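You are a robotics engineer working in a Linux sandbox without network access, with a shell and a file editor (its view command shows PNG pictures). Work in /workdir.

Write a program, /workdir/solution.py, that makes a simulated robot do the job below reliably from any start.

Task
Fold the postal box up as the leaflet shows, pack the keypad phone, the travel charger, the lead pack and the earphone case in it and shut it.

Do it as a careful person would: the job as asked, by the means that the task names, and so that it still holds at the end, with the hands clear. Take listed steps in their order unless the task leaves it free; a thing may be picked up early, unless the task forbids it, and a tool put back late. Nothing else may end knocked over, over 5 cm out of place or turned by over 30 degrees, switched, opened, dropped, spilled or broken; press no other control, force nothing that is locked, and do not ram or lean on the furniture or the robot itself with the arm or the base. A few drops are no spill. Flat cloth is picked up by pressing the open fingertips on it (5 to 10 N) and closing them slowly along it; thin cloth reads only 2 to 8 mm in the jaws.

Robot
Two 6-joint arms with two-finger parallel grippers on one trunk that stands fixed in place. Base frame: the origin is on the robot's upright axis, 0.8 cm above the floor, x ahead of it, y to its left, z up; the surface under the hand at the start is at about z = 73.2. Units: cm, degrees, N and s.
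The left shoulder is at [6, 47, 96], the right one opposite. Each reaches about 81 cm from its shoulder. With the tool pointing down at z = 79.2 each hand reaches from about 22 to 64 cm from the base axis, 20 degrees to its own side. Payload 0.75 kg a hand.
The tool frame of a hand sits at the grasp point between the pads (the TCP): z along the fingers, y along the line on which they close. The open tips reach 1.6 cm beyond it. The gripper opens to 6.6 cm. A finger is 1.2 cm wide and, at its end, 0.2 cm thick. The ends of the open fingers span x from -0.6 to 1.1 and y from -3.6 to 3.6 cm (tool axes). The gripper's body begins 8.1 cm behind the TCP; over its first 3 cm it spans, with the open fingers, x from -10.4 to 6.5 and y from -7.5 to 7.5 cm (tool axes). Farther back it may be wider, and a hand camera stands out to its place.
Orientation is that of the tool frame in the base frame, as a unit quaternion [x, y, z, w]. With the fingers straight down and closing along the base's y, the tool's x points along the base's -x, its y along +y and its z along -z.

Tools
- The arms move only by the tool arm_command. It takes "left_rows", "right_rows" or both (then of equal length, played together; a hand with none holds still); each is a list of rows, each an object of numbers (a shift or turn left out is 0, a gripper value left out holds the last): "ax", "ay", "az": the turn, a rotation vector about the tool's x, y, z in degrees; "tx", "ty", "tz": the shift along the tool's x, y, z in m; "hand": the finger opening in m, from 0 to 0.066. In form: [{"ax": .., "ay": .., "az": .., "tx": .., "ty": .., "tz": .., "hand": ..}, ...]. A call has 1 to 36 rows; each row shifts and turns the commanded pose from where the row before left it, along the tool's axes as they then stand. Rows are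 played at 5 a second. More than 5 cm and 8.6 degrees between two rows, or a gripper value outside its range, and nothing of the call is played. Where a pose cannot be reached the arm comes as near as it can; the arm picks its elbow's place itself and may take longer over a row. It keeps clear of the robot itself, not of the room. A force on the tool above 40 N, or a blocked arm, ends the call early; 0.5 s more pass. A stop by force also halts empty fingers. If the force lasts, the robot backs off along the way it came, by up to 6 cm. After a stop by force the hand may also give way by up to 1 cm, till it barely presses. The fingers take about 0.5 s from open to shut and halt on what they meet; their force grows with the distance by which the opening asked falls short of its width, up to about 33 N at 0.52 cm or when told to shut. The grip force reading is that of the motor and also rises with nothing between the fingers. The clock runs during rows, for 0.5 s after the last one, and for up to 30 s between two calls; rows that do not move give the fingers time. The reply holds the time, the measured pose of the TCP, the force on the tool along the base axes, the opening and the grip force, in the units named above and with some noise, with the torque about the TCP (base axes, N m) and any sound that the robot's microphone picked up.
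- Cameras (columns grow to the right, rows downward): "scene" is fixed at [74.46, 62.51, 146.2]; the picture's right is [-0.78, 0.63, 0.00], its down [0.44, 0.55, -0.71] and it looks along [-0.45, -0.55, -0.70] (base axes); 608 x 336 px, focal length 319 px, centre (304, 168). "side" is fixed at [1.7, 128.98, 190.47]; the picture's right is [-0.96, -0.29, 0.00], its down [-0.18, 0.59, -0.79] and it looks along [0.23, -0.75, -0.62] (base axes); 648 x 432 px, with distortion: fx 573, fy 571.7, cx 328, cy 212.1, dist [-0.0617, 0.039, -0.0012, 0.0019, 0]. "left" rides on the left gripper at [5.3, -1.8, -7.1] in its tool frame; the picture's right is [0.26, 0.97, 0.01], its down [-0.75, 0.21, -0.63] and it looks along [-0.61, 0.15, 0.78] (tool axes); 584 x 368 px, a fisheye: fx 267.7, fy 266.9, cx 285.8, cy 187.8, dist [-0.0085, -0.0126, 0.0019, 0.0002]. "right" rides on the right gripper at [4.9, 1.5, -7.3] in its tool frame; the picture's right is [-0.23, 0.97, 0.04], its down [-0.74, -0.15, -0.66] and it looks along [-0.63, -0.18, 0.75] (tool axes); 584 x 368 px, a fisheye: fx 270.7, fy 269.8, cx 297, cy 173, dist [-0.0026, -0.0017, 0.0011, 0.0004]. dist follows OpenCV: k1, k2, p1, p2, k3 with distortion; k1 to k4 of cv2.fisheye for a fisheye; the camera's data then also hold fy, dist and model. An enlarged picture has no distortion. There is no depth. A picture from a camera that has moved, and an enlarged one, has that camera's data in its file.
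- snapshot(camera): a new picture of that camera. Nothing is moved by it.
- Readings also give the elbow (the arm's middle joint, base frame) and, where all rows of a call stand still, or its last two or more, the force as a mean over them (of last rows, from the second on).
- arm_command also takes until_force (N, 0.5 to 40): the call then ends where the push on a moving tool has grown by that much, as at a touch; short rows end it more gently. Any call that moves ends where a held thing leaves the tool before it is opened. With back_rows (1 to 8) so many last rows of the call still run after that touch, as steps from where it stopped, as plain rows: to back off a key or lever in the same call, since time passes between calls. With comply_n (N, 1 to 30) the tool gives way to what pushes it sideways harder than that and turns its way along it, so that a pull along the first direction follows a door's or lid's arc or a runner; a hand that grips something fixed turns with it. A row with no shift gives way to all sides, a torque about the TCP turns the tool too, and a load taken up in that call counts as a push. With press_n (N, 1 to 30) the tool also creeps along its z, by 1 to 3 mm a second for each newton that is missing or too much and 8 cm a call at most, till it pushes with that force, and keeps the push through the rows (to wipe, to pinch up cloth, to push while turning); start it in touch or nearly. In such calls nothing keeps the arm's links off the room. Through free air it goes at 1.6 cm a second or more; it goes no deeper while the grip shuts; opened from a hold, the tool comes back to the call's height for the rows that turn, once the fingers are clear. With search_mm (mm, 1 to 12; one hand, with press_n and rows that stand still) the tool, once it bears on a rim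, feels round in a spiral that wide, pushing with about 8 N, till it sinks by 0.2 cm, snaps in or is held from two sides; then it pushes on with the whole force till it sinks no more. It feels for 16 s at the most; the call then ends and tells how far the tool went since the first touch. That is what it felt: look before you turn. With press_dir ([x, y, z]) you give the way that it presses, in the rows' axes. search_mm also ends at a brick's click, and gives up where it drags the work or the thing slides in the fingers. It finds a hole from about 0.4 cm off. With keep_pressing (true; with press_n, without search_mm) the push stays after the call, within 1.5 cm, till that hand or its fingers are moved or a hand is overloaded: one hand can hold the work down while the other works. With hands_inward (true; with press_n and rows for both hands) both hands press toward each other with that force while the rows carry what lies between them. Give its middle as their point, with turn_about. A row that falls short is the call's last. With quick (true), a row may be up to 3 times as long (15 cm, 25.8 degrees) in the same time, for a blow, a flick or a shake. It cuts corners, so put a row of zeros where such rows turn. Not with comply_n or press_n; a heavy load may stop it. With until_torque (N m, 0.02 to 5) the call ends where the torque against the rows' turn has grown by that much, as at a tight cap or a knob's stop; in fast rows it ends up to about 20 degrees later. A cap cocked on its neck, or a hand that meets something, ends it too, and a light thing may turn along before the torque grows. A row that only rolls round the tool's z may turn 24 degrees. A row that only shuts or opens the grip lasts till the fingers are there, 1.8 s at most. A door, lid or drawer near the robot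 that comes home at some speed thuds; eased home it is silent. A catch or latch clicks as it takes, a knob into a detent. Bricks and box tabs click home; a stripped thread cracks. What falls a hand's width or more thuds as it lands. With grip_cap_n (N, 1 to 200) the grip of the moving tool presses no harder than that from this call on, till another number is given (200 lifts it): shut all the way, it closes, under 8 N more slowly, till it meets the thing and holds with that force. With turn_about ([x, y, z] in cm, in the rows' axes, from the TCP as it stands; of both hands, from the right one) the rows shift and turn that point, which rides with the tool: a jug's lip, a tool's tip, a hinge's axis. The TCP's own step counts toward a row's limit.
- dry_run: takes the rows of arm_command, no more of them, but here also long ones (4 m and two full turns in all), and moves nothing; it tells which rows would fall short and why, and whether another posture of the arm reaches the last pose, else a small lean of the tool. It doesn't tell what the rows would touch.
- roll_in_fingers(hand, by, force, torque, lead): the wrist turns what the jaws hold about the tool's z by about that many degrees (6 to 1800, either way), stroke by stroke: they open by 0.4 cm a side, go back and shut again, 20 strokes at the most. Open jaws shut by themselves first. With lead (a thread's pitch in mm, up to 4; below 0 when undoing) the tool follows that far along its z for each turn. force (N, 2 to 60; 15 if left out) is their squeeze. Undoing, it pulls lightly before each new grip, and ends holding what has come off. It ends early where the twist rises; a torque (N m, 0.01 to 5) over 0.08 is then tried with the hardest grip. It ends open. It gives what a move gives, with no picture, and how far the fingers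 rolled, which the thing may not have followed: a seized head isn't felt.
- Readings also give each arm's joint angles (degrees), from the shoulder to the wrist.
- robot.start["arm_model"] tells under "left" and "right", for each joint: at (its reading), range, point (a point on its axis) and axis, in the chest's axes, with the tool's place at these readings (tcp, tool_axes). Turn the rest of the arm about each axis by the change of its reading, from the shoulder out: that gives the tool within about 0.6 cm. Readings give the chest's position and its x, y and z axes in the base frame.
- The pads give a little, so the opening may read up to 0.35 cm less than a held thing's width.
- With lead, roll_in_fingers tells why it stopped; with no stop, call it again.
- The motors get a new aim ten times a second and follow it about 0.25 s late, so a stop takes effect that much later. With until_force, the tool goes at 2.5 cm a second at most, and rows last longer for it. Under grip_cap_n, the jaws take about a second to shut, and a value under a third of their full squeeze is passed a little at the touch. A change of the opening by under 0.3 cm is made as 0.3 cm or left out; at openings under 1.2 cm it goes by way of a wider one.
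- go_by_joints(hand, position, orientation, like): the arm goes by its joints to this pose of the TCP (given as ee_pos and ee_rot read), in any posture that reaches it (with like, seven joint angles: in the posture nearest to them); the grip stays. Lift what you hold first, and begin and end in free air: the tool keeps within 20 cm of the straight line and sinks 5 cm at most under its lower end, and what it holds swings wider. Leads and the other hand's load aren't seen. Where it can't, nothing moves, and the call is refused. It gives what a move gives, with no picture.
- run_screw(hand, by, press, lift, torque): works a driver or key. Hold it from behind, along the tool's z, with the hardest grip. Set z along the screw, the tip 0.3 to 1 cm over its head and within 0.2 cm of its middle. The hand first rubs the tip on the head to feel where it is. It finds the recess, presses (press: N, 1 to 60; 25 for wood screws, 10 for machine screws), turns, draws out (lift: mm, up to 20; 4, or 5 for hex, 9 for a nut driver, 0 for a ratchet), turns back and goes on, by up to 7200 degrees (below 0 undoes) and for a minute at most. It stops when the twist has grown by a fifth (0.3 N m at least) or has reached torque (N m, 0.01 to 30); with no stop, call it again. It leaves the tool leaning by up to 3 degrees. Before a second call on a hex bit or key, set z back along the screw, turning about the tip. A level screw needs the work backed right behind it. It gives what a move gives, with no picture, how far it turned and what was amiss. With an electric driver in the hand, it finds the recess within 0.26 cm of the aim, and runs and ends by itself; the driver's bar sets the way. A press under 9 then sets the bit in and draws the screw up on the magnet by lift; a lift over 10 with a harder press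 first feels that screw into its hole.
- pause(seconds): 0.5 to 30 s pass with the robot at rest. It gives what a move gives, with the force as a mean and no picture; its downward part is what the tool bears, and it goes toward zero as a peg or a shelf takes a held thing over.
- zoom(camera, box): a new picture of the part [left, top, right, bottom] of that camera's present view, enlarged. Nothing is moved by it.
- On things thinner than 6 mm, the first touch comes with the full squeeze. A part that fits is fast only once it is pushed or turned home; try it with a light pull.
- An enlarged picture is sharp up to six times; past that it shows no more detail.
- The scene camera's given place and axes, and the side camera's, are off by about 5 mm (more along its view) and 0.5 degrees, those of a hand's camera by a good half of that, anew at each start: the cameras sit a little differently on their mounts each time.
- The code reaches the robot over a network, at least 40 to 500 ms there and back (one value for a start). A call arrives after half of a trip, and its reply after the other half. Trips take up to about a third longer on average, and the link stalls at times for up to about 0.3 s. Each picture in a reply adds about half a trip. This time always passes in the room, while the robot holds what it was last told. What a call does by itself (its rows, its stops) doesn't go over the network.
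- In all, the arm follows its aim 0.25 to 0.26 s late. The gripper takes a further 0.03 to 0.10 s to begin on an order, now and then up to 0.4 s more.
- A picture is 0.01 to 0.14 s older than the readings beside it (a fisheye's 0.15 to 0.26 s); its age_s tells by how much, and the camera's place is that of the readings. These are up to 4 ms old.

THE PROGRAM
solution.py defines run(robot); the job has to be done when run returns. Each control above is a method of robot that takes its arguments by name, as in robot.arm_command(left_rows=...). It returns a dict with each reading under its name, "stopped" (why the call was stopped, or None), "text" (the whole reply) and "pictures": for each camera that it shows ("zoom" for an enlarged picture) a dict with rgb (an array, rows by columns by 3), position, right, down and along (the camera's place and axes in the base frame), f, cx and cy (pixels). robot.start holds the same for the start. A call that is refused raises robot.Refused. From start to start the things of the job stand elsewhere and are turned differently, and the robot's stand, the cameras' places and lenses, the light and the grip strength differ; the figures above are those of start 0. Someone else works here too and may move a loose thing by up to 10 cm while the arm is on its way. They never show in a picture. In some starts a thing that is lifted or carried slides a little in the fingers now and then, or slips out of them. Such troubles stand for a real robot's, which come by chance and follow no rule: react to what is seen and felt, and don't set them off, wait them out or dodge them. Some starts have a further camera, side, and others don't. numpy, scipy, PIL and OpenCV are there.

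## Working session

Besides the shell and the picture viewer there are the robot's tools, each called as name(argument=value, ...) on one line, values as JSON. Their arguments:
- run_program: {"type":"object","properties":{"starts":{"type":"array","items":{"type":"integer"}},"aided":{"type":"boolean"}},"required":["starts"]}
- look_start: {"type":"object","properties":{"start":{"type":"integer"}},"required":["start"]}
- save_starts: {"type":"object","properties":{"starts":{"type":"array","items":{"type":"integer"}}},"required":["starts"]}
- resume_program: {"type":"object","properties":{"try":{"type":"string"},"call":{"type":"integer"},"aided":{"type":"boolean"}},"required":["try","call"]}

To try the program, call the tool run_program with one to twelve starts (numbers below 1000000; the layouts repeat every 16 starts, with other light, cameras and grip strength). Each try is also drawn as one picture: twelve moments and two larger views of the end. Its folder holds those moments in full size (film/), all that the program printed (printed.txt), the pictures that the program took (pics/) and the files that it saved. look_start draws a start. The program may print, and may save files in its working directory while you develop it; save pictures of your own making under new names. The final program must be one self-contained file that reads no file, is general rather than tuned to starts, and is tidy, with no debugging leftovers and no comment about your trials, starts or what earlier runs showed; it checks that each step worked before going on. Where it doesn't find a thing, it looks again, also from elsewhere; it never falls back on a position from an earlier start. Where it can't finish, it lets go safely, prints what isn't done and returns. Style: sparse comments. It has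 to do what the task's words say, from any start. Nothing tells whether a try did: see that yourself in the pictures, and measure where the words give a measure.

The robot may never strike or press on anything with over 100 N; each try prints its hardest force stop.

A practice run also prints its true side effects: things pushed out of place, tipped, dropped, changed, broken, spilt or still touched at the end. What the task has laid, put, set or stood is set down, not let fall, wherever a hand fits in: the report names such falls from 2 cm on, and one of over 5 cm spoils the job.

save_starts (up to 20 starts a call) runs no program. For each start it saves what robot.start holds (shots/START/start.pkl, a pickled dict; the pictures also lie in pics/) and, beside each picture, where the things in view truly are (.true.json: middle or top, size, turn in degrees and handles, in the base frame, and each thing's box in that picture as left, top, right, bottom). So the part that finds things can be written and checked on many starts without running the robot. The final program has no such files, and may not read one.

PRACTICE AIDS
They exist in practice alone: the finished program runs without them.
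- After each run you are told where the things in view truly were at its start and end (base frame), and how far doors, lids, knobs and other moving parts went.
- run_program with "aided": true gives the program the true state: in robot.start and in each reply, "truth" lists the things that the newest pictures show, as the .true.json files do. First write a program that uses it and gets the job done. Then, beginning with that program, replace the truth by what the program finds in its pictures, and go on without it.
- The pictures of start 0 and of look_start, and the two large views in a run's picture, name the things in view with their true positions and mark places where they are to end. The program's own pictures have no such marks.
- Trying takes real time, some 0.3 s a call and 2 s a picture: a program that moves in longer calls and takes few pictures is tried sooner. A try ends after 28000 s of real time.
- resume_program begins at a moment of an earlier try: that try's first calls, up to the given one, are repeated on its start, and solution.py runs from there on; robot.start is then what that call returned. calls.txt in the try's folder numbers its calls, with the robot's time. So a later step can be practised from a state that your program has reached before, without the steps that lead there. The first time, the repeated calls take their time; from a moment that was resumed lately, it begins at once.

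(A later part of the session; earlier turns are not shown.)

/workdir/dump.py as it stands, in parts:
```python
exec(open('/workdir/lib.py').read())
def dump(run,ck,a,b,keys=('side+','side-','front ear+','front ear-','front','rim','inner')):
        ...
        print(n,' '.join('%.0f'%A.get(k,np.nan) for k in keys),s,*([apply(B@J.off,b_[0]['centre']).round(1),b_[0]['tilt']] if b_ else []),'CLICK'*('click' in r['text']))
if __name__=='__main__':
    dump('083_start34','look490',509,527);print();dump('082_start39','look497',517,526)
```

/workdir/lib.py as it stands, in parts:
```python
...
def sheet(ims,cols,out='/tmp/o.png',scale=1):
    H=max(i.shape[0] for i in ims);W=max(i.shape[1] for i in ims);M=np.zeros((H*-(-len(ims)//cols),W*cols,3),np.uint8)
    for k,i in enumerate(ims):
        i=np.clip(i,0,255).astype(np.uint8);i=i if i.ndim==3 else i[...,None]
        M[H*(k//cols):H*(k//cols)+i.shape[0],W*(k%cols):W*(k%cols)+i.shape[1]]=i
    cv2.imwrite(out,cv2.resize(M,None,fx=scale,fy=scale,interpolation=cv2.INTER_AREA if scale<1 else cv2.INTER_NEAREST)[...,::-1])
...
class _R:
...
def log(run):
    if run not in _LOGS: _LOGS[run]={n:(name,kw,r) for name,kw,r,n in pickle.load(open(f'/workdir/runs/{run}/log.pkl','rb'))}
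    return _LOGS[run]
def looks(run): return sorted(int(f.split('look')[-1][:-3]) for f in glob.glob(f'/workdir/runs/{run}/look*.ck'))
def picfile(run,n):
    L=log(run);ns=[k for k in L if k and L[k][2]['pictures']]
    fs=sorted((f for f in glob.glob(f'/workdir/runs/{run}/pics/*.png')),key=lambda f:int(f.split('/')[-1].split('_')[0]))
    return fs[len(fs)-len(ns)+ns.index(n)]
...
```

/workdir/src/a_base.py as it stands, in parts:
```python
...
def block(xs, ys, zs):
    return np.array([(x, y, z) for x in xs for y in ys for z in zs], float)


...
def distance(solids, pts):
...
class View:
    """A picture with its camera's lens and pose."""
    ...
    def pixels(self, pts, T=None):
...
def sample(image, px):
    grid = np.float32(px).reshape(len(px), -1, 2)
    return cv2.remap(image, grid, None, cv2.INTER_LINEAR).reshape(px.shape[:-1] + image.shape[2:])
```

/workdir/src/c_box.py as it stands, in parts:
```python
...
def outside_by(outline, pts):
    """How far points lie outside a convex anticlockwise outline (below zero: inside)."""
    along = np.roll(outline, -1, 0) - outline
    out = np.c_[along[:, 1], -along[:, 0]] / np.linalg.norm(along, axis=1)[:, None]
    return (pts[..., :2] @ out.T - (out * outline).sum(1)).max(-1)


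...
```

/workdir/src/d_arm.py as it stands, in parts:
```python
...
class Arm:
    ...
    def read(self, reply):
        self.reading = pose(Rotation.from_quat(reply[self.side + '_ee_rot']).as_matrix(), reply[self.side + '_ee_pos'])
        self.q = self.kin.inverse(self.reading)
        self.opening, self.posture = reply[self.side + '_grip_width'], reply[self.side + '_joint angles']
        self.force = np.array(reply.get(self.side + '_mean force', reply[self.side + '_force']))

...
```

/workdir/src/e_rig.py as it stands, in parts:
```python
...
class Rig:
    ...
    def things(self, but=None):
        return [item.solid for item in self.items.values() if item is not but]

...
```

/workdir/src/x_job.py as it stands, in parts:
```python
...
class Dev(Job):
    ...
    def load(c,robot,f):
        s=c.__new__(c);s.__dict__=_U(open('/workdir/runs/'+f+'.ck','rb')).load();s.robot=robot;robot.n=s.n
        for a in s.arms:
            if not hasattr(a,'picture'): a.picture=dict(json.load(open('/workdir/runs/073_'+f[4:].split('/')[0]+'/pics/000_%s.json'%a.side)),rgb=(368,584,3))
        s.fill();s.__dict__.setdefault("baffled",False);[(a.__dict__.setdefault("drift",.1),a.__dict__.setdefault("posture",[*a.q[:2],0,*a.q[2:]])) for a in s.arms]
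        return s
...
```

```bash
cd /workdir && cat > map.py <<'E'
exec(open('/workdir/lib.py').read())
def planmap(J,run):
    pic=dict(log(run)[0][2]['pictures']['scene'],rgb=cv2.imread(f'/workdir/runs/{run}/pics/000_scene.png')[...,::-1]);v=View(pic)
    v2=View(dict(json.load(open(f'/workdir/runs/{run}/pics/000_side.json')),rgb=cv2.imread(f'/workdir/runs/{run}/pics/000_side.png')[...,::-1]))
    g=block(np.arange(110,0,-.33),np.arange(80,-80,-.33),[J.table]);n=len(np.arange(110,0,-.33))
    im=(sample(v.rgb,v.pixels(g).reshape(n,-1,2))//2+sample(v2.rgb,v2.pixels(g).reshape(n,-1,2))//2).copy()
    def ed(m,c):
        m=np.uint8(m.reshape(n,-1));im[m>cv2.erode(m,np.ones((3,3)))]=c
    ed(outside_by(J.top,g)<0,(0,255,0))
    for f in J.fixtures[:1]+J.fixtures[3:]: ed(distance([f],g)<0,(255,0,0))
    for f in J.things(): ed(distance([f],g)<0,(255,255,0))
    return im
if __name__=='__main__':
    ims=[]
    for run in sys.argv[1:]:
        J=Dev.load(_R(),f'{run}/look{looks(run)[0]}');im=planmap(J,run);cv2.putText(im,run[9:],(5,20),0,.7,(255,255,255),2);ims.append(im)
    sheet(ims,4)
E
python3 map.py $(cd runs; ls -d 089*)
```

```text
(no output)
```

View /tmp/o.png

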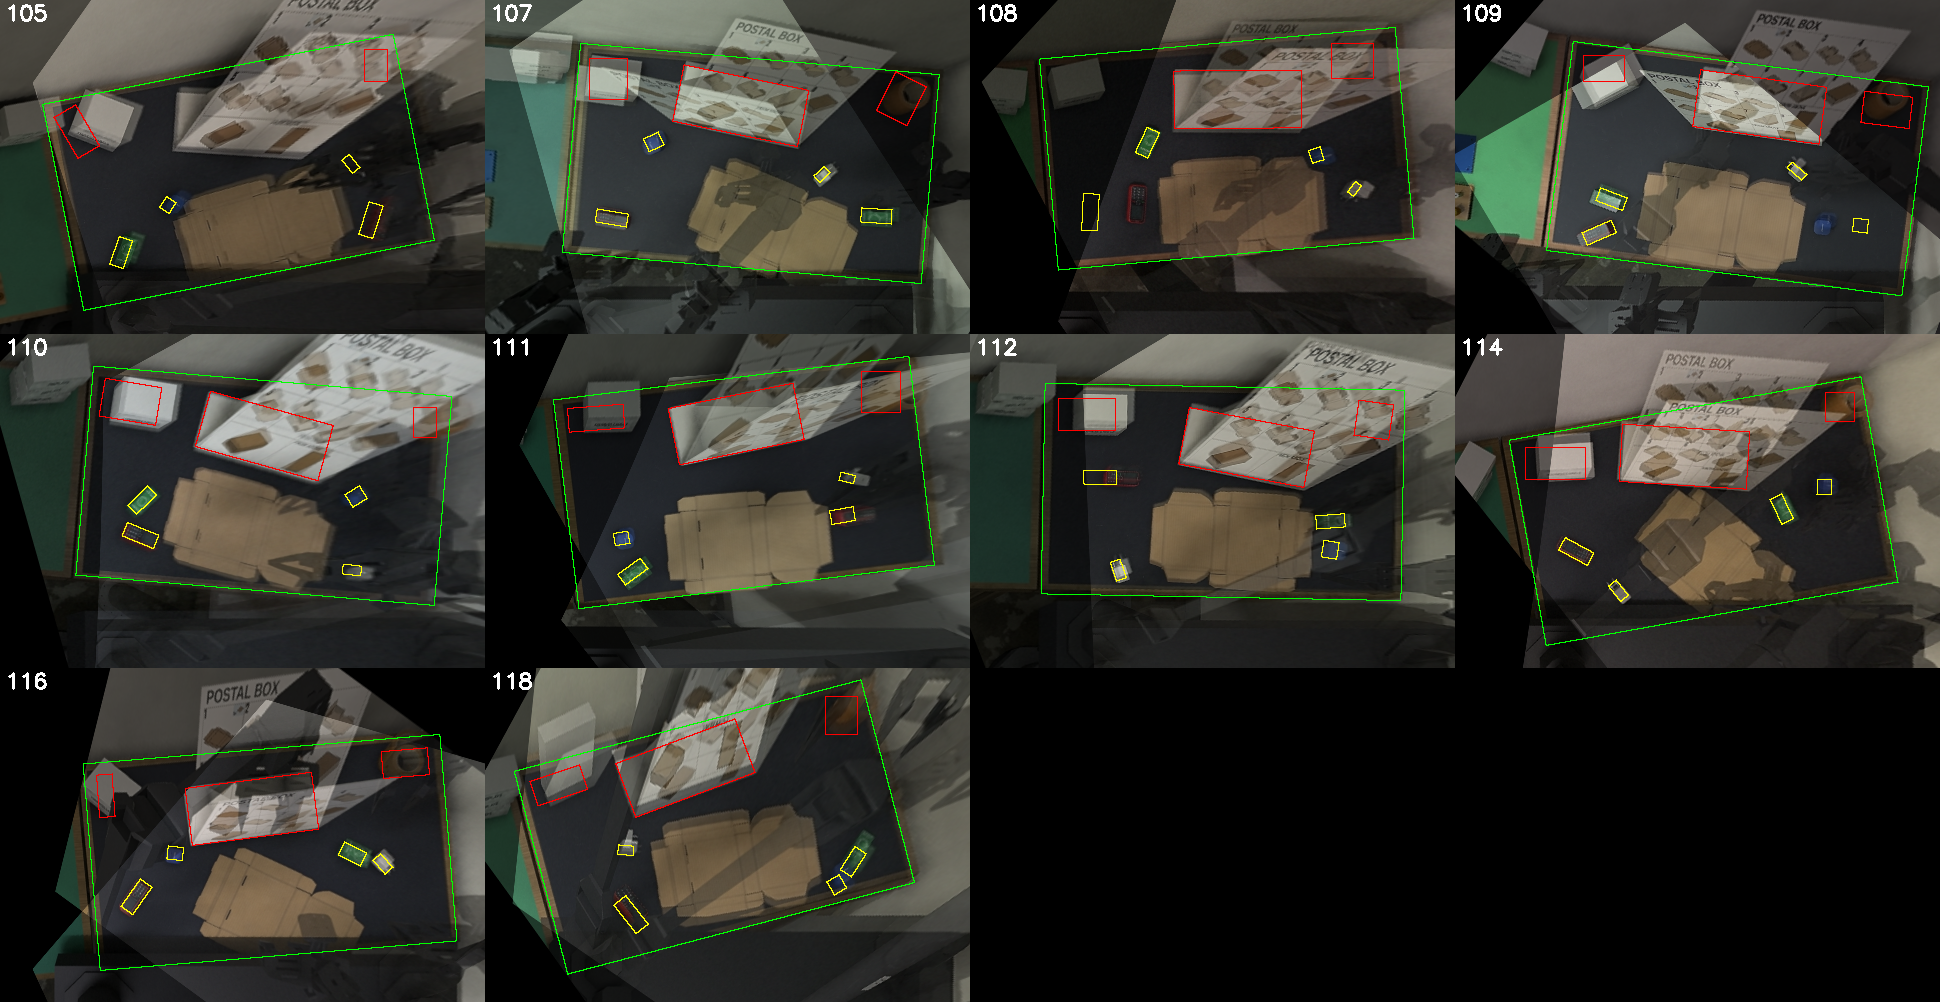

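```bash
cd /workdir && python3 - <<'E'
exec(open('/workdir/lib.py').read())
for r in sorted(glob.glob('runs/089*')): print(r[-3:],np.round(json.load(open(r+'/pics/000_side.json'))['position']),np.round(json.load(open(r+'/pics/000_scene.json'))['position']))
sheet([cv2.imread(f)[...,::-1]*1.4 for f in ('runs/089_start116/pics/000_scene.png','runs/089_start109/pics/000_side.png','runs/089_start105/pics/000_scene.png')],3)
E
```

```text
105 [ -7. 184. 201.] [ 18.  79. 139.]
107 [ 21.  76. 193.] [ 76. -55. 166.]
108 [ -7.  93. 205.] [ 68.  60. 138.]
109 [-22.  81. 221.] [ 74. -50. 162.]
110 [ 49.  81. 136.] [ -2. 141. 173.]
111 [ 71.  73. 134.] [  9.  69. 134.]
112 [-26. 171. 209.] [ 40.  76. 142.]
114 [ 47.  61. 166.] [-16.  73. 189.]
116 [ 68.  46. 163.] [-22.  33. 163.]
118 [-44. 113. 177.] [-54.  54. 157.]
```

View /tmp/o.png

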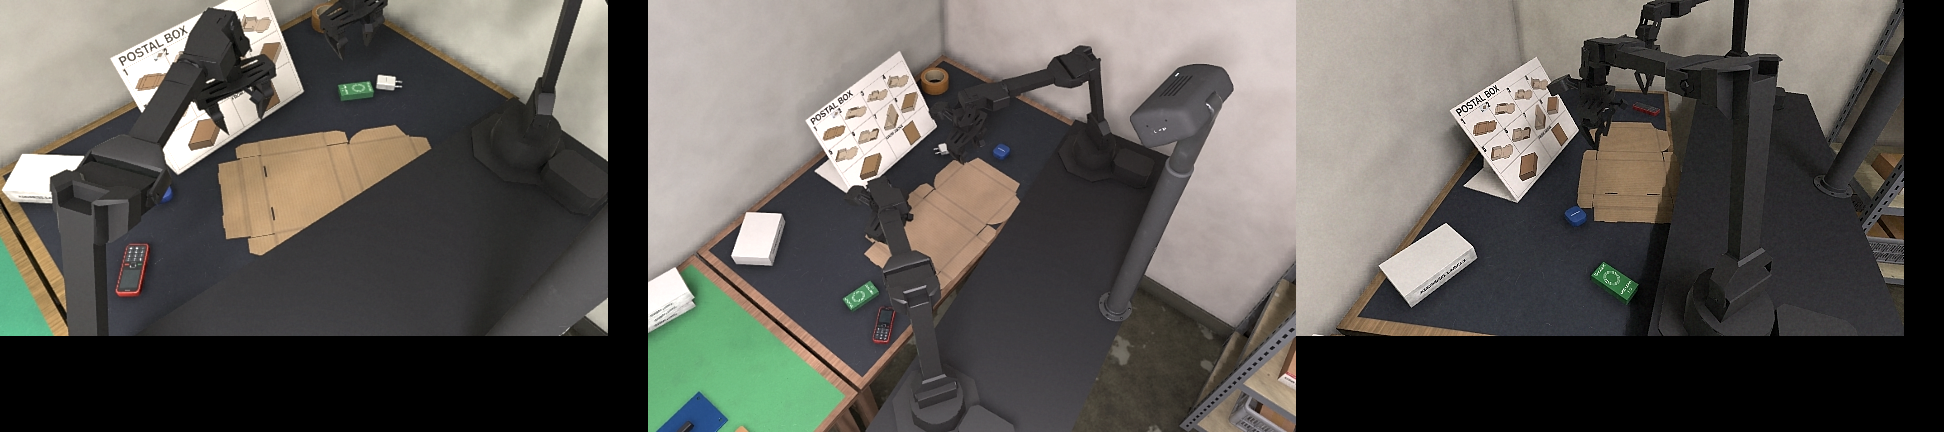

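```bash
cd /workdir && wc -l src/*.py && cat mk.sh && cat /tmp/m.py /tmp/ns.py /tmp/r.py && cat src/a_base.py src/b_kin.py
```

```text
   205 src/a_base.py
    53 src/b_kin.py
   122 src/c_box.py
    28 src/c_item.py
   132 src/d_arm.py
   185 src/e_rig.py
   113 src/f_sight.py
   290 src/g_moves.py
    64 src/h_plan.py
   125 src/h_watch.py
   197 src/h_x_survey.py
   158 src/h_y_handle.py
   244 src/i_fold.py
   113 src/j_job.py
    21 src/x_dev.py
    81 src/x_job.py
  2131 total
cd /workdir; cat src/[a-w]_*.py src/x_{dev,job}.py $@ > solution.py
def main(robot):
    global Job
    Job=Dev;_run(robot)
def main(robot):
    global Job
    robot.start={**robot.start,'pictures':{k:v for k,v in robot.start['pictures'].items() if k!='side'}}
    Job=Dev;_run(robot)
def main(robot):
    s=Dev.auto(robot,'089_start118/914')
    def wd(arm):
        if arm.engaged and arm.asked==0:
            s.enlarge(s.stands[0],apply(s.box.place,block((-5,5),(-16,-4),(0,14))))
            for i in range(7):
                s.move(arm,arm.goal@shift(z=-1))
                if i in (1,3): s.enlarge(s.stands[0],apply(s.box.place,block((-5,5),(-16,-4),(0,14))))
            arm.engaged,arm.bias=False,FREE
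        else: Dev.withdraw(s,arm)
    Dev.dump=lambda *a:0
    s.withdraw=wd;s.once()
import re
from collections import namedtuple
from contextlib import suppress
from itertools import product
from types import SimpleNamespace

import cv2
import numpy as np
from scipy.spatial.transform import Rotation

X, Y, Z = np.eye(3)
SIDES = ('left', 'right')
DOWN = np.diag([-1.0, 1, -1])


def vec(*parts):
    return np.stack(np.broadcast_arrays(*parts), -1).astype(float)


def norm(v):
    return np.linalg.norm(v, axis=-1)


def unit(v):
    return v / norm(v)[..., None]


def rot(axis, deg):
    x, y, z = axis
    K = np.array([[0, -z, y], [z, 0, -x], [-y, x, 0]], float)
    a = np.radians(deg)[..., None, None]
    return np.eye(3) + np.sin(a) * K + (1 - np.cos(a)) * (K @ K)


def rotvec(R):
    return Rotation.from_matrix(R).as_rotvec()


def pose(R=np.eye(3), p=(0, 0, 0)):
    T = np.zeros(np.broadcast_shapes(np.shape(R)[:-2], np.shape(p)[:-1]) + (4, 4))
    T[..., :3, :3], T[..., :3, 3], T[..., 3, 3] = R, p, 1
    return T


def shift(x=0, y=0, z=0):
    return pose(p=vec(x, y, z))


def turn(axis, deg):
    return pose(rot(axis, deg))


def twist(v):
    return pose(Rotation.from_rotvec(np.array(v[..., 3:6])).as_matrix(), v[..., :3])


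def inv(T):
    R = T[..., :3, :3].swapaxes(-1, -2)
    return pose(R, -(R @ T[..., :3, 3:])[..., 0])


def apply(T, pts):
    pts = np.asarray(pts, float)
    return pts @ T[..., :3, :3].swapaxes(-1, -2) + (T[..., None, :3, 3] if pts.ndim > 1 else T[..., :3, 3])


def blend(A, B, t):
    part = cv2.Rodrigues(t * rotvec(A[:3, :3].T @ B[:3, :3]))[0]
    return pose(A[:3, :3] @ part, A[:3, 3] + t * (B[:3, 3] - A[:3, 3]))


def gap(A, B):
    return norm(B[:3, 3] - A[:3, 3]), np.degrees(norm(rotvec(A[:3, :3].T @ B[:3, :3])))


def heading(T):
    return np.degrees(np.arctan2(T[..., 1, 0], T[..., 0, 0]))


def wrap(deg, period=360):
    return (deg + period / 2) % period - period / 2


def sin(deg):
    return np.sin(np.radians(deg))


def cos(deg):
    return np.cos(np.radians(deg))


def short_of(value, least):
    return np.maximum(least - value, 0)


def block(xs, ys, zs):
    return np.array([(x, y, z) for x in xs for y in ys for z in zs], float)


def rectangle(x0, x1, y0, y1):
    return np.array([(x0, y0), (x1, y0), (x1, y1), (x0, y1)], float)


def prism(outline, low, high):
    """A convex solid as its bounding planes, from an anticlockwise outline."""
    along = np.roll(outline, -1, 0) - outline
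    out = unit(vec(along[:, 1], -along[:, 0], 0))
    planes = [[*n, -n[:2] @ p] for n, p in zip(out, outline)] + [[0, 0, 1, -high], [0, 0, -1, low]]
    return np.array(planes + planes[-1:] * (10 - len(planes)))


def distance(solids, pts):
    if not len(solids):
        return np.full(pts.shape[:-1], 99.0)
    planes = np.asarray(solids, np.float32).swapaxes(0, 1)
    flat = np.ones((4, pts[..., 0].size), np.float32)
    flat[:3] = pts.reshape(-1, 3).T
    return (planes.reshape(-1, 4) @ flat).reshape(10, len(solids), -1).max(0).min(0).reshape(pts.shape[:-1])


def blocked(solids, eye, rays, far):
    """Whether rays from a point run into a solid within their lengths."""
    planes = np.asarray(solids, np.float32).swapaxes(0, 1)
    rate = planes[..., :3] @ rays.T.astype(np.float32) + np.float32(1e-9)
    at = -(planes @ np.float32([*eye, 1]))[..., None] / rate
    return (np.where(rate < 0, at, 0).max(0) < np.where(rate > 0, at, far).min(0).clip(None, far)).any(0)


def clumps(pts, cell):
    """The hulls of the groups that points on a plane form."""
    if not len(pts):
        return []
    cells = tuple(np.int32((pts - pts.min(0)) / cell).T)
    grid = np.zeros(np.max(cells, 1) + 1, np.uint8)
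    grid[cells] = 1
    count, labels = cv2.connectedComponents(cv2.dilate(grid, np.ones((2, 2), np.uint8)))
    return [cv2.convexHull(np.float32(pts[labels[cells] == label]))[:, 0] for label in range(1, count)]


def enclosing(outline, z):
    """The smallest rectangle round an outline: its place, length and width."""
    middle, sides, angle = cv2.minAreaRect(outline)
    return shift(*middle, z) @ turn(Z, angle + 90 * (sides[1] > sides[0])), max(sides), min(sides)


class Failed(Exception):
    pass


class View:
    """A picture with its camera's lens and pose."""

    def __init__(self, pic):
        self.rgb = np.ascontiguousarray(pic['rgb'])
        self.h, self.w = self.rgb.shape[:2]
        axes = np.array([pic['right'], pic['down'], pic['along']], float).T
        self.T = pose(Rotation.from_matrix(axes).as_matrix(), pic['position'])
        self.f = np.array([pic['f'], pic.get('fy', pic['f'])], float)
        self.c = np.array([pic['cx'], pic['cy']], float) - 0.5
        self.model = pic.get('model')
        self.dist = np.array(pic.get('dist', np.zeros(5)), float)

    def pixels(self, pts, T=None):
        q = apply(inv(self.T if T is None else T), pts)
        k = self.dist
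        if self.model == 'fisheye':
            r = np.hypot(q[..., 0], q[..., 1]) + 1e-9
            a = np.minimum(np.arctan2(r, q[..., 2]), 1.6)
            s = a * a
            m = q[..., :2] * (a * (1 + s * (k[0] + s * (k[1] + s * (k[2] + s * k[3])))) / r)[..., None]
        else:
            m = q[..., :2] / np.maximum(q[..., 2:], 1e-3)
            x, y = np.clip(m[..., 0], -1.2, 1.2), np.clip(m[..., 1], -1.2, 1.2)
            s = x * x + y * y
            m = m * (1 + s * (k[0] + s * (k[1] + s * k[4])))[..., None] + np.stack(
                [2 * k[2] * x * y + k[3] * (s + 2 * x * x), k[2] * (s + 2 * y * y) + 2 * k[3] * x * y], -1)
        return m * self.f + self.c

    def rays(self, px, T=None):
        m = (np.asarray(px, float) - self.c) / self.f
        k = self.dist
        if self.model == 'fisheye':
            r = np.linalg.norm(m, axis=-1) + 1e-9
            a = r.copy()
            for _ in range(8):
                s = np.minimum(a * a, 2.5)
                a = r / (1 + s * (k[0] + s * (k[1] + s * (k[2] + s * k[3]))))
            d = np.concatenate([m * (np.sin(a) / r)[..., None], np.cos(a)[..., None]], -1)
        else:
            m = cv2.undistortPoints(m.reshape(-1, 1, 2), np.eye(3), k).reshape(m.shape)
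            d = np.concatenate([m, np.ones_like(m[..., :1])], -1)
            d /= np.linalg.norm(d, axis=-1, keepdims=True)
        return d @ (self.T if T is None else T)[:3, :3].T

    def on_plane(self, px, z):
        d = self.rays(px)
        return self.T[:3, 3] + d * ((z - self.T[2, 3]) / np.minimum(d[..., 2:], -1e-3))

    def inside(self, px, margin=2):
        return ((px >= margin) & (px <= np.array([self.w, self.h]) - 1 - margin)).all(-1)


def sample(image, px):
    grid = np.float32(px).reshape(len(px), -1, 2)
    return cv2.remap(image, grid, None, cv2.INTER_LINEAR).reshape(px.shape[:-1] + image.shape[2:])

class Kinematics:
    """Six joints with a spherical wrist, built from the robot's own model."""

    def __init__(self, start, side):
        m = start['arm_model'][side]
        used = [i for i, r in enumerate(m['range']) if r[1] > r[0]]
        chest = pose(np.array(start['chest axes'], float).T, start['chest position'])
        self.used = used
        self.limits = np.array(m['range'], float)[used]
        self.axis = np.array([unit(chest[:3, :3] @ m['axis'][i]) for i in used])
        self.point = apply(chest, np.array(m['point'])[used])
        self.tool = chest @ pose(Rotation.from_matrix(np.array(m['tool_axes']).T).as_matrix(), m['tcp'])
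        self.tool, self.axis, self.point = self.chain(-np.array(m['at'])[used])
        self.shoulder = self.point[1]
        self.wrist = apply(inv(self.tool), self.point[4])

    def chain(self, q):
        R, t = np.eye(3), np.zeros(np.shape(q)[:-1] + (3,))
        axes, points = [], []
        for i, (a, p) in enumerate(zip(self.axis, self.point)):
            points.append(R @ p + t)
            R = R @ rot(a, q[..., i])
            axes.append(R @ a)
            t = points[-1] - R @ p
        return pose(R, t) @ self.tool, np.stack(axes, -2), np.stack(points, -2)

    def forward(self, q):
        return self.chain(q)[0]

    def jacobian(self, q):
        T, axes, points = self.chain(q)
        return np.concatenate([np.cross(axes, T[..., None, :3, 3] - points), axes], -1)

    def inverse(self, T):
        """Joint angles for poses; beyond reach the elbow's angle turns negative."""
        d = apply(T, self.wrist) - self.shoulder
        upper, fore = self.point[2] - self.point[1], self.point[4] - self.point[2]
        a, b, c = norm(upper), norm(fore), norm(d)
        rise = np.arcsin(d[..., 2] / c)
        over = np.maximum(c - a - b, 0) / a
        up = rise + np.arccos(np.clip((a * a + c * c - b * b) / (2 * a * c), -1, 1)) - over
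        down = rise - np.arccos(np.clip((b * b + c * c - a * a) / (2 * b * c), -1, 1)) + over
        q = np.zeros(np.shape(c) + (6,))
        q[..., 0] = np.degrees(np.arctan2(d[..., 1], d[..., 0])) * np.sign(self.axis[0, 2])
        q[..., 1] = np.degrees(np.arctan2(upper[2], upper[0]) - up)
        q[..., 2] = np.degrees(np.arctan2(fore[2], fore[0]) - down) - q[..., 1]
        frame = self.tool[:3, :3].T @ np.array([np.cross(self.axis[4], self.axis[3]), self.axis[4], self.axis[3]]).T
        W = frame.T @ (inv(self.forward(q)) @ T)[..., :3, :3] @ frame
        sign = np.sign(self.axis[5] @ self.axis[3])
        q[..., 3:] = np.degrees(vec(np.arctan2(W[..., 1, 2], W[..., 0, 2]), np.arccos(np.clip(W[..., 2, 2], -1, 1)),
                                    sign * np.arctan2(W[..., 2, 1], -W[..., 2, 0])))
        return q
```

```bash
cd /workdir && cat src/i_fold.py
```

```text
class Folder(Handler):
    """Carries out the moves on the box."""

    def play(self, arm, stages, jaws=True, more=0, rest=0, step=0.7, angle=5.0):
        """Plays stages while the other hand takes up what the table's friction cannot; returns how far it trails."""
        place, holder = self.box.place, self.other(arm)
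        poses = place @ [stage.pose for stage in stages]
        points = [apply(T, TIP_Z * Z) if stage.point is None else apply(place, stage.point) for stage, T in zip(stages, poses)]
        forces = np.array([stage.push + more * stage.way for stage in stages]) @ place[:3, :3].T
        tracks = {arm: self.track(arm, poses, wrench(forces, points - poses[:, :3, 3]),
                                  [stage.opening for stage in stages] if jaws else None, step, angle)}
        if holder.engaged:
            level = np.array([push[:3] * (1, 1, 0) for _, push, _ in tracks[arm]])
            shares = np.linspace(1, 0, 11)[:, None, None] * (1 - 2.5 / np.maximum(norm(level), 2.5))[:, None]
            pushes = wrench(holder.push[2] * Z - shares * level, TIP_Z * holder.goal[:3, 2]).swapaxes(0, 1)
            tracks[holder] = [(holder.aim, row[short_of(holder.MOST_GIVE, holder.give(holder.aim, row)[1]).argmin()], None)
                              for row in pushes]
        self.send(tracks, rest)
        self.note(arm, stages[-1], more)
        return self.trailing(arm, points[-1])

    def trailing(self, arm, point):
        return (point - apply(arm.pose @ inv(arm.goal), point)) @ self.box.place[:3, :3]

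    def drive(self, arm, stages, piece, stuck=4.0):
        """Plays stages piece by piece; what the hand trails by is made up partly by force and partly by way."""
        force = lead = 0
        for i in list(range(0, len(stages), piece)) + [-1, -1]:
            part = stages[i:][:piece]
            soft = arm.give(arm.aim, wrench(self.box.place[:3, :3] @ part[-1].way))[1]
            miss = self.play(arm, part, more=np.clip(force + lead / soft, -5, 14))
            lag = miss @ part[-1].way
            if part[-1] is stages[-1] and lag < 0.15 or norm(miss) > 2.5 and lag < 0 or lag > stuck:
                break
            share = 1 / (1 + 25 * soft ** 2)
            force, lead = force + 0.7 * lag * (1 - share) / soft, lead + 0.7 * lag * share
        return miss

    def prepare(self, move):
        """Finds a stance; where there is none, makes room and moves the box first."""
        p = self.stance(move)
        for _ in range(3):
            p = self.stance(move, p) if p.fault > 0.3 else p
            if p.fault < 0.5:
                break
            target, better = self.place_for(move)
            if better.fault > p.fault - 0.3:
                break
            tips = [apply(target @ stage.pose, np.vstack(fingers(stage.opening))[::8]) for stage in move.stages(better)]
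            self.clear(np.vstack(tips + [apply(blend(self.box.place, target, t), self.box.points()) for t in (0.3, 0.65, 1)]))
            self.carry(target)
            if move.item:
                move.item = self.locate(move.item.name)
            p = self.stance(move, better)
        if p.fault > 4:
            raise Failed('the hands find no room')
        return p

    def clear(self, taken):
        sights = self.overview()
        for name in ITEMS:
            if name not in self.packed:
                self.find_item(name, sights)
                if distance([self.items[name].solid], taken).min() < 1.2:
                    self.set_aside(name, [taken])

    def carry(self, target):
        for share in (1, 0.5, 0.25):
            goal, angles = blend(self.box.place, target, share), self.box.angles
            if max(np.divide(gap(self.box.place, goal), (0.6, 2))) < 1:
                return
            moves = [Carry(self.box, name, goal) for name in ('side+', 'side-', 'front') if angles[name] > 70]
            moves += [Drag(self.box, goal)] * (angles['back'] < 5)
            move, p = min(((move, self.stance(move)) for move in moves), key=lambda pair: pair[1].score + 0.3 * bool(pair[0].hold))
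            if p.fault < 1 / share:
                break
        before = self.box.place
        (self.drag if move.hold else self.pull)(move, p)
        self.box.place = goal
        for arm in self.arms:
            self.withdraw(arm)
        self.look()
        for name in self.packed:
            self.items[name].place = self.box.place @ inv(before) @ self.items[name].place

    def pull(self, move, p):
        self.hover(p.arm, move.grip(p), 4.0)
        self.confirm()
        self.descend(p.arm, move.grip(p), 3.5)
        self.jaws(p.arm, 0)
        self.play(p.arm, move.stages(p, 8), False, step=1.2, angle=3)
        self.settle(p.arm, 0.3)
        self.jaws(p.arm, 4.0)

    def drag(self, move, p):
        spots, tracks = {p.arm: move.grip(p), self.other(p.arm): move.hold.pose(p)}, {}
        far, wide = gap(np.eye(4), move.lift)
        lifts = np.array([stage.lift for stage in move.stages(p, int(far + wide / 2) + 3)])
        for arm, T in spots.items():
            self.press(arm, T, move.hold.force)
            poses = self.box.place @ lifts @ T
            ways = np.gradient(poses[:, :3, 3], axis=0)
            pushes = wrench(move.hold.force * (0.25 * ways / (norm(ways)[:, None] + 0.05) - Z))
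            tracks[arm] = [(q, push, None) for q, push in zip(arm.joints(poses), pushes)]
        self.confirm()
        self.send(tracks)

    def confirm(self, within=2.0):
        """Looks whether the box is still in its place; a hand that has gone to look comes back."""
        before, waiting = self.box.place, [(arm, arm.goal, arm.asked) for arm in self.arms]
        if not self.look() or gap(before, self.box.place)[0] > within:
            raise Failed('the box has moved')
        for arm, T, opening in waiting:
            if gap(arm.goal, T)[0] > 1:
                self.travel(arm, T, opening)

    def lift(self, move, p):
        """Takes a flat panel up by friction, far enough for its edge to stay off the table."""
        arm = p.arm
        for thrust in move.thrust * np.array([1, 1.25, 0.8, 1.4, 1]):
            if not move.flat():
                return
            self.descend(arm, move.beside(p).pose)
            flat = move.stage(p, {}, move.first_lean, 0, -6)
            self.play(arm, [flat._replace(pose=shift(z=-0.4) @ move.beside(p).pose), move.stage(p, {}, move.first_lean, thrust, -6),
                            move.stage(p, {}, p.lean, thrust, -1)], step=0.3, angle=3)
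            self.play(arm, [move.lifted(p, t * move.top, thrust) for t in (0.15, 0.4, 0.7, 1)], step=2, angle=8)
            self.play(arm, [move.lifted(p, 0.7 * move.top, 0.3 * thrust), move.beside(p)], step=0.4)
            self.look([group._replace(low=0, high=min(group.high, self.box.angles[group.names[0]] + 42)) for group in move.loose])
        raise Failed(f'the {move.name} does not come up')

    def begin(self, move):
        p = self.prepare(move)
        self.press(self.other(p.arm), move.hold.pose(p), move.hold.force)
        self.hover(p.arm, *move.stages(p)[0][:2])
        self.confirm()
        return p

    def swing(self, move):
        p = self.begin(move)
        self.lift(move, p)
        if move.beside(p).opening != p.arm.asked:
            self.withdraw(p.arm)
            self.hover(p.arm, *move.beside(p)[:2])
        self.descend(p.arm, move.beside(p).pose)
        self.drive(p.arm, move.stroke(p), 4)
        return p

    def sweep(self, move):
        p = self.swing(move)
        self.box.angles.update({name: max(set_after(angle), self.box.angles[name]) for name, angle in move.bent(move.to).items()})
        self.play(p.arm, [move.swung(p, angle) for angle in np.linspace(move.to, move.edge()[1] - 15, 9)[1:]], step=1.5)
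        self.withdraw(p.arm)

    def roll(self, move):
        p = self.swing(move)
        self.drive(p.arm, [move.rolled(p, t) for t in np.linspace(0, 4, 12)], 3)
        holder = self.other(p.arm)
        self.move(holder, holder.goal, 0.3 * holder.push)
        self.play(p.arm, [move.rolled(p, t) for t in np.linspace(4, 5, 6)])
        for force in (0, 10, 14, 18, 20):
            self.jaws(p.arm, 0, rest=3)
            if force and not self.heard:
                # The tabs stand over their slots; rocking the grip draws them down.
                self.play(p.arm, [move.rolled(p, 7)], False, force, angle=2)
            self.send({p.arm: [(p.arm.aim, FREE, p.arm.opening + wider) for wider in np.repeat((0.35, 0.7, 1.05), 3)]})
            if self.heard:
                break
            self.play(p.arm, [move.rolled(p, 6)], False)
        self.box.angles.update(LOCKED)
        self.play(p.arm, [move.rolled(p, 3.5)._replace(push=np.zeros(3))])
        self.withdraw(p.arm)

    def tuck(self, move):
        p = self.begin(move)
        stages = move.stroke(p)
        self.descend(p.arm, stages[0].pose)
        self.drive(p.arm, stages[1:], 5)
        self.play(p.arm, [move.stage(p, angle)._replace(push=np.zeros(3)) for angle in (140, 110, 80)], step=1.5)
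        self.withdraw(p.arm)

    def put(self, move):
        if not self.in_reach(move.item):
            if not self.set_aside(move.item.name, []):
                self.carry(shift(-4, -10 * np.sign(move.item.place[1, 3])) @ self.box.place)
            return
        p = self.prepare(move)
        self.transfer(p, move.item, self.box.place @ move.slot @ turn(Z, p.flip), True)

    def together(self, places, *stages):
        """Plays a stage for each hand, by where that hand takes the box to be; returns how far each trails."""
        tracks, points = {}, {}
        for (arm, place), stage in zip(places.items(), stages):
            T, points[arm] = place @ stage.pose, apply(place, stage.point)
            tracks[arm] = self.track(arm, T, wrench(place[:3, :3] @ stage.push, points[arm] - T[:3, 3]), stage.opening, 0.4)
        self.send(tracks)
        self.note(arm, stages[-1])
        return {arm: self.trailing(arm, point) for arm, point in points.items()}

    def shut(self, move):
        self.box.angles['flap'] = min(self.box.angles['flap'], 70)
        p = self.prepare(move)
        rear, front = p.arm, self.other(p.arm)
        self.hover(front, Guide.pose(p), 0)
        front.engaged = True
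        self.hover(rear, *move.beside(p)[:2])
        self.confirm()
        self.descend(front, Guide.pose(p))
        self.descend(rear, move.beside(p).pose)
        miss = self.drive(rear, move.stroke(p), 4)
        if miss[2] < -1:
            raise Failed('the wings do not go in')
        self.box.angles.update(move.bent(move.to))
        # The box has slid against the front hand, so each hand knows by touch where it is.
        touched = apply(inv(self.box.place) @ front.pose, TIP_Z * Z)[1] + WALL_Y + HALF
        places = {rear: self.box.place @ shift(y=-miss[1]), front: self.box.place @ shift(y=touched)}
        self.together({rear: places[rear]}, move.behind(p, 0.5, 1.5))
        self.withdraw(front)
        self.confirm(1.5)
        astride = move.pinch(p, max(self.box.angles['lid'], 71), 55)
        self.hover(front, *astride[:2])
        self.descend(front, inv(self.box.place) @ places[front] @ astride.pose, 3)
        self.lead_flap(move, p, places)

    def lead_flap(self, move, p, places):
        def pinch(*how):
            stage = move.pinch(p, *how)
            return self.together(places, move.behind(p, max(stage.push[1], 0) + 0.8), stage)[self.other(p.arm)]

        for flap in (75, 92):
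            pinch(71, flap)
        for flap in (105, 113, 121):
            pinch(71, flap)
            for arm in 2 * list(places):
                self.settle(arm, tries=1)
            if pinch(80, flap - 1)[2] > -0.9:
                break
        else:
            raise Failed('the flap does not go in')
        for how in ((83, 70, 1.8, 2), (84, 40, 2.5, 2), (88, 35, 3.5, 3), (91, 35, 3.5, 5), (89, 35, 3.5, 0)):
            pinch(*how)
        self.box.angles.update(back=88, lid=92, flap=88)
```

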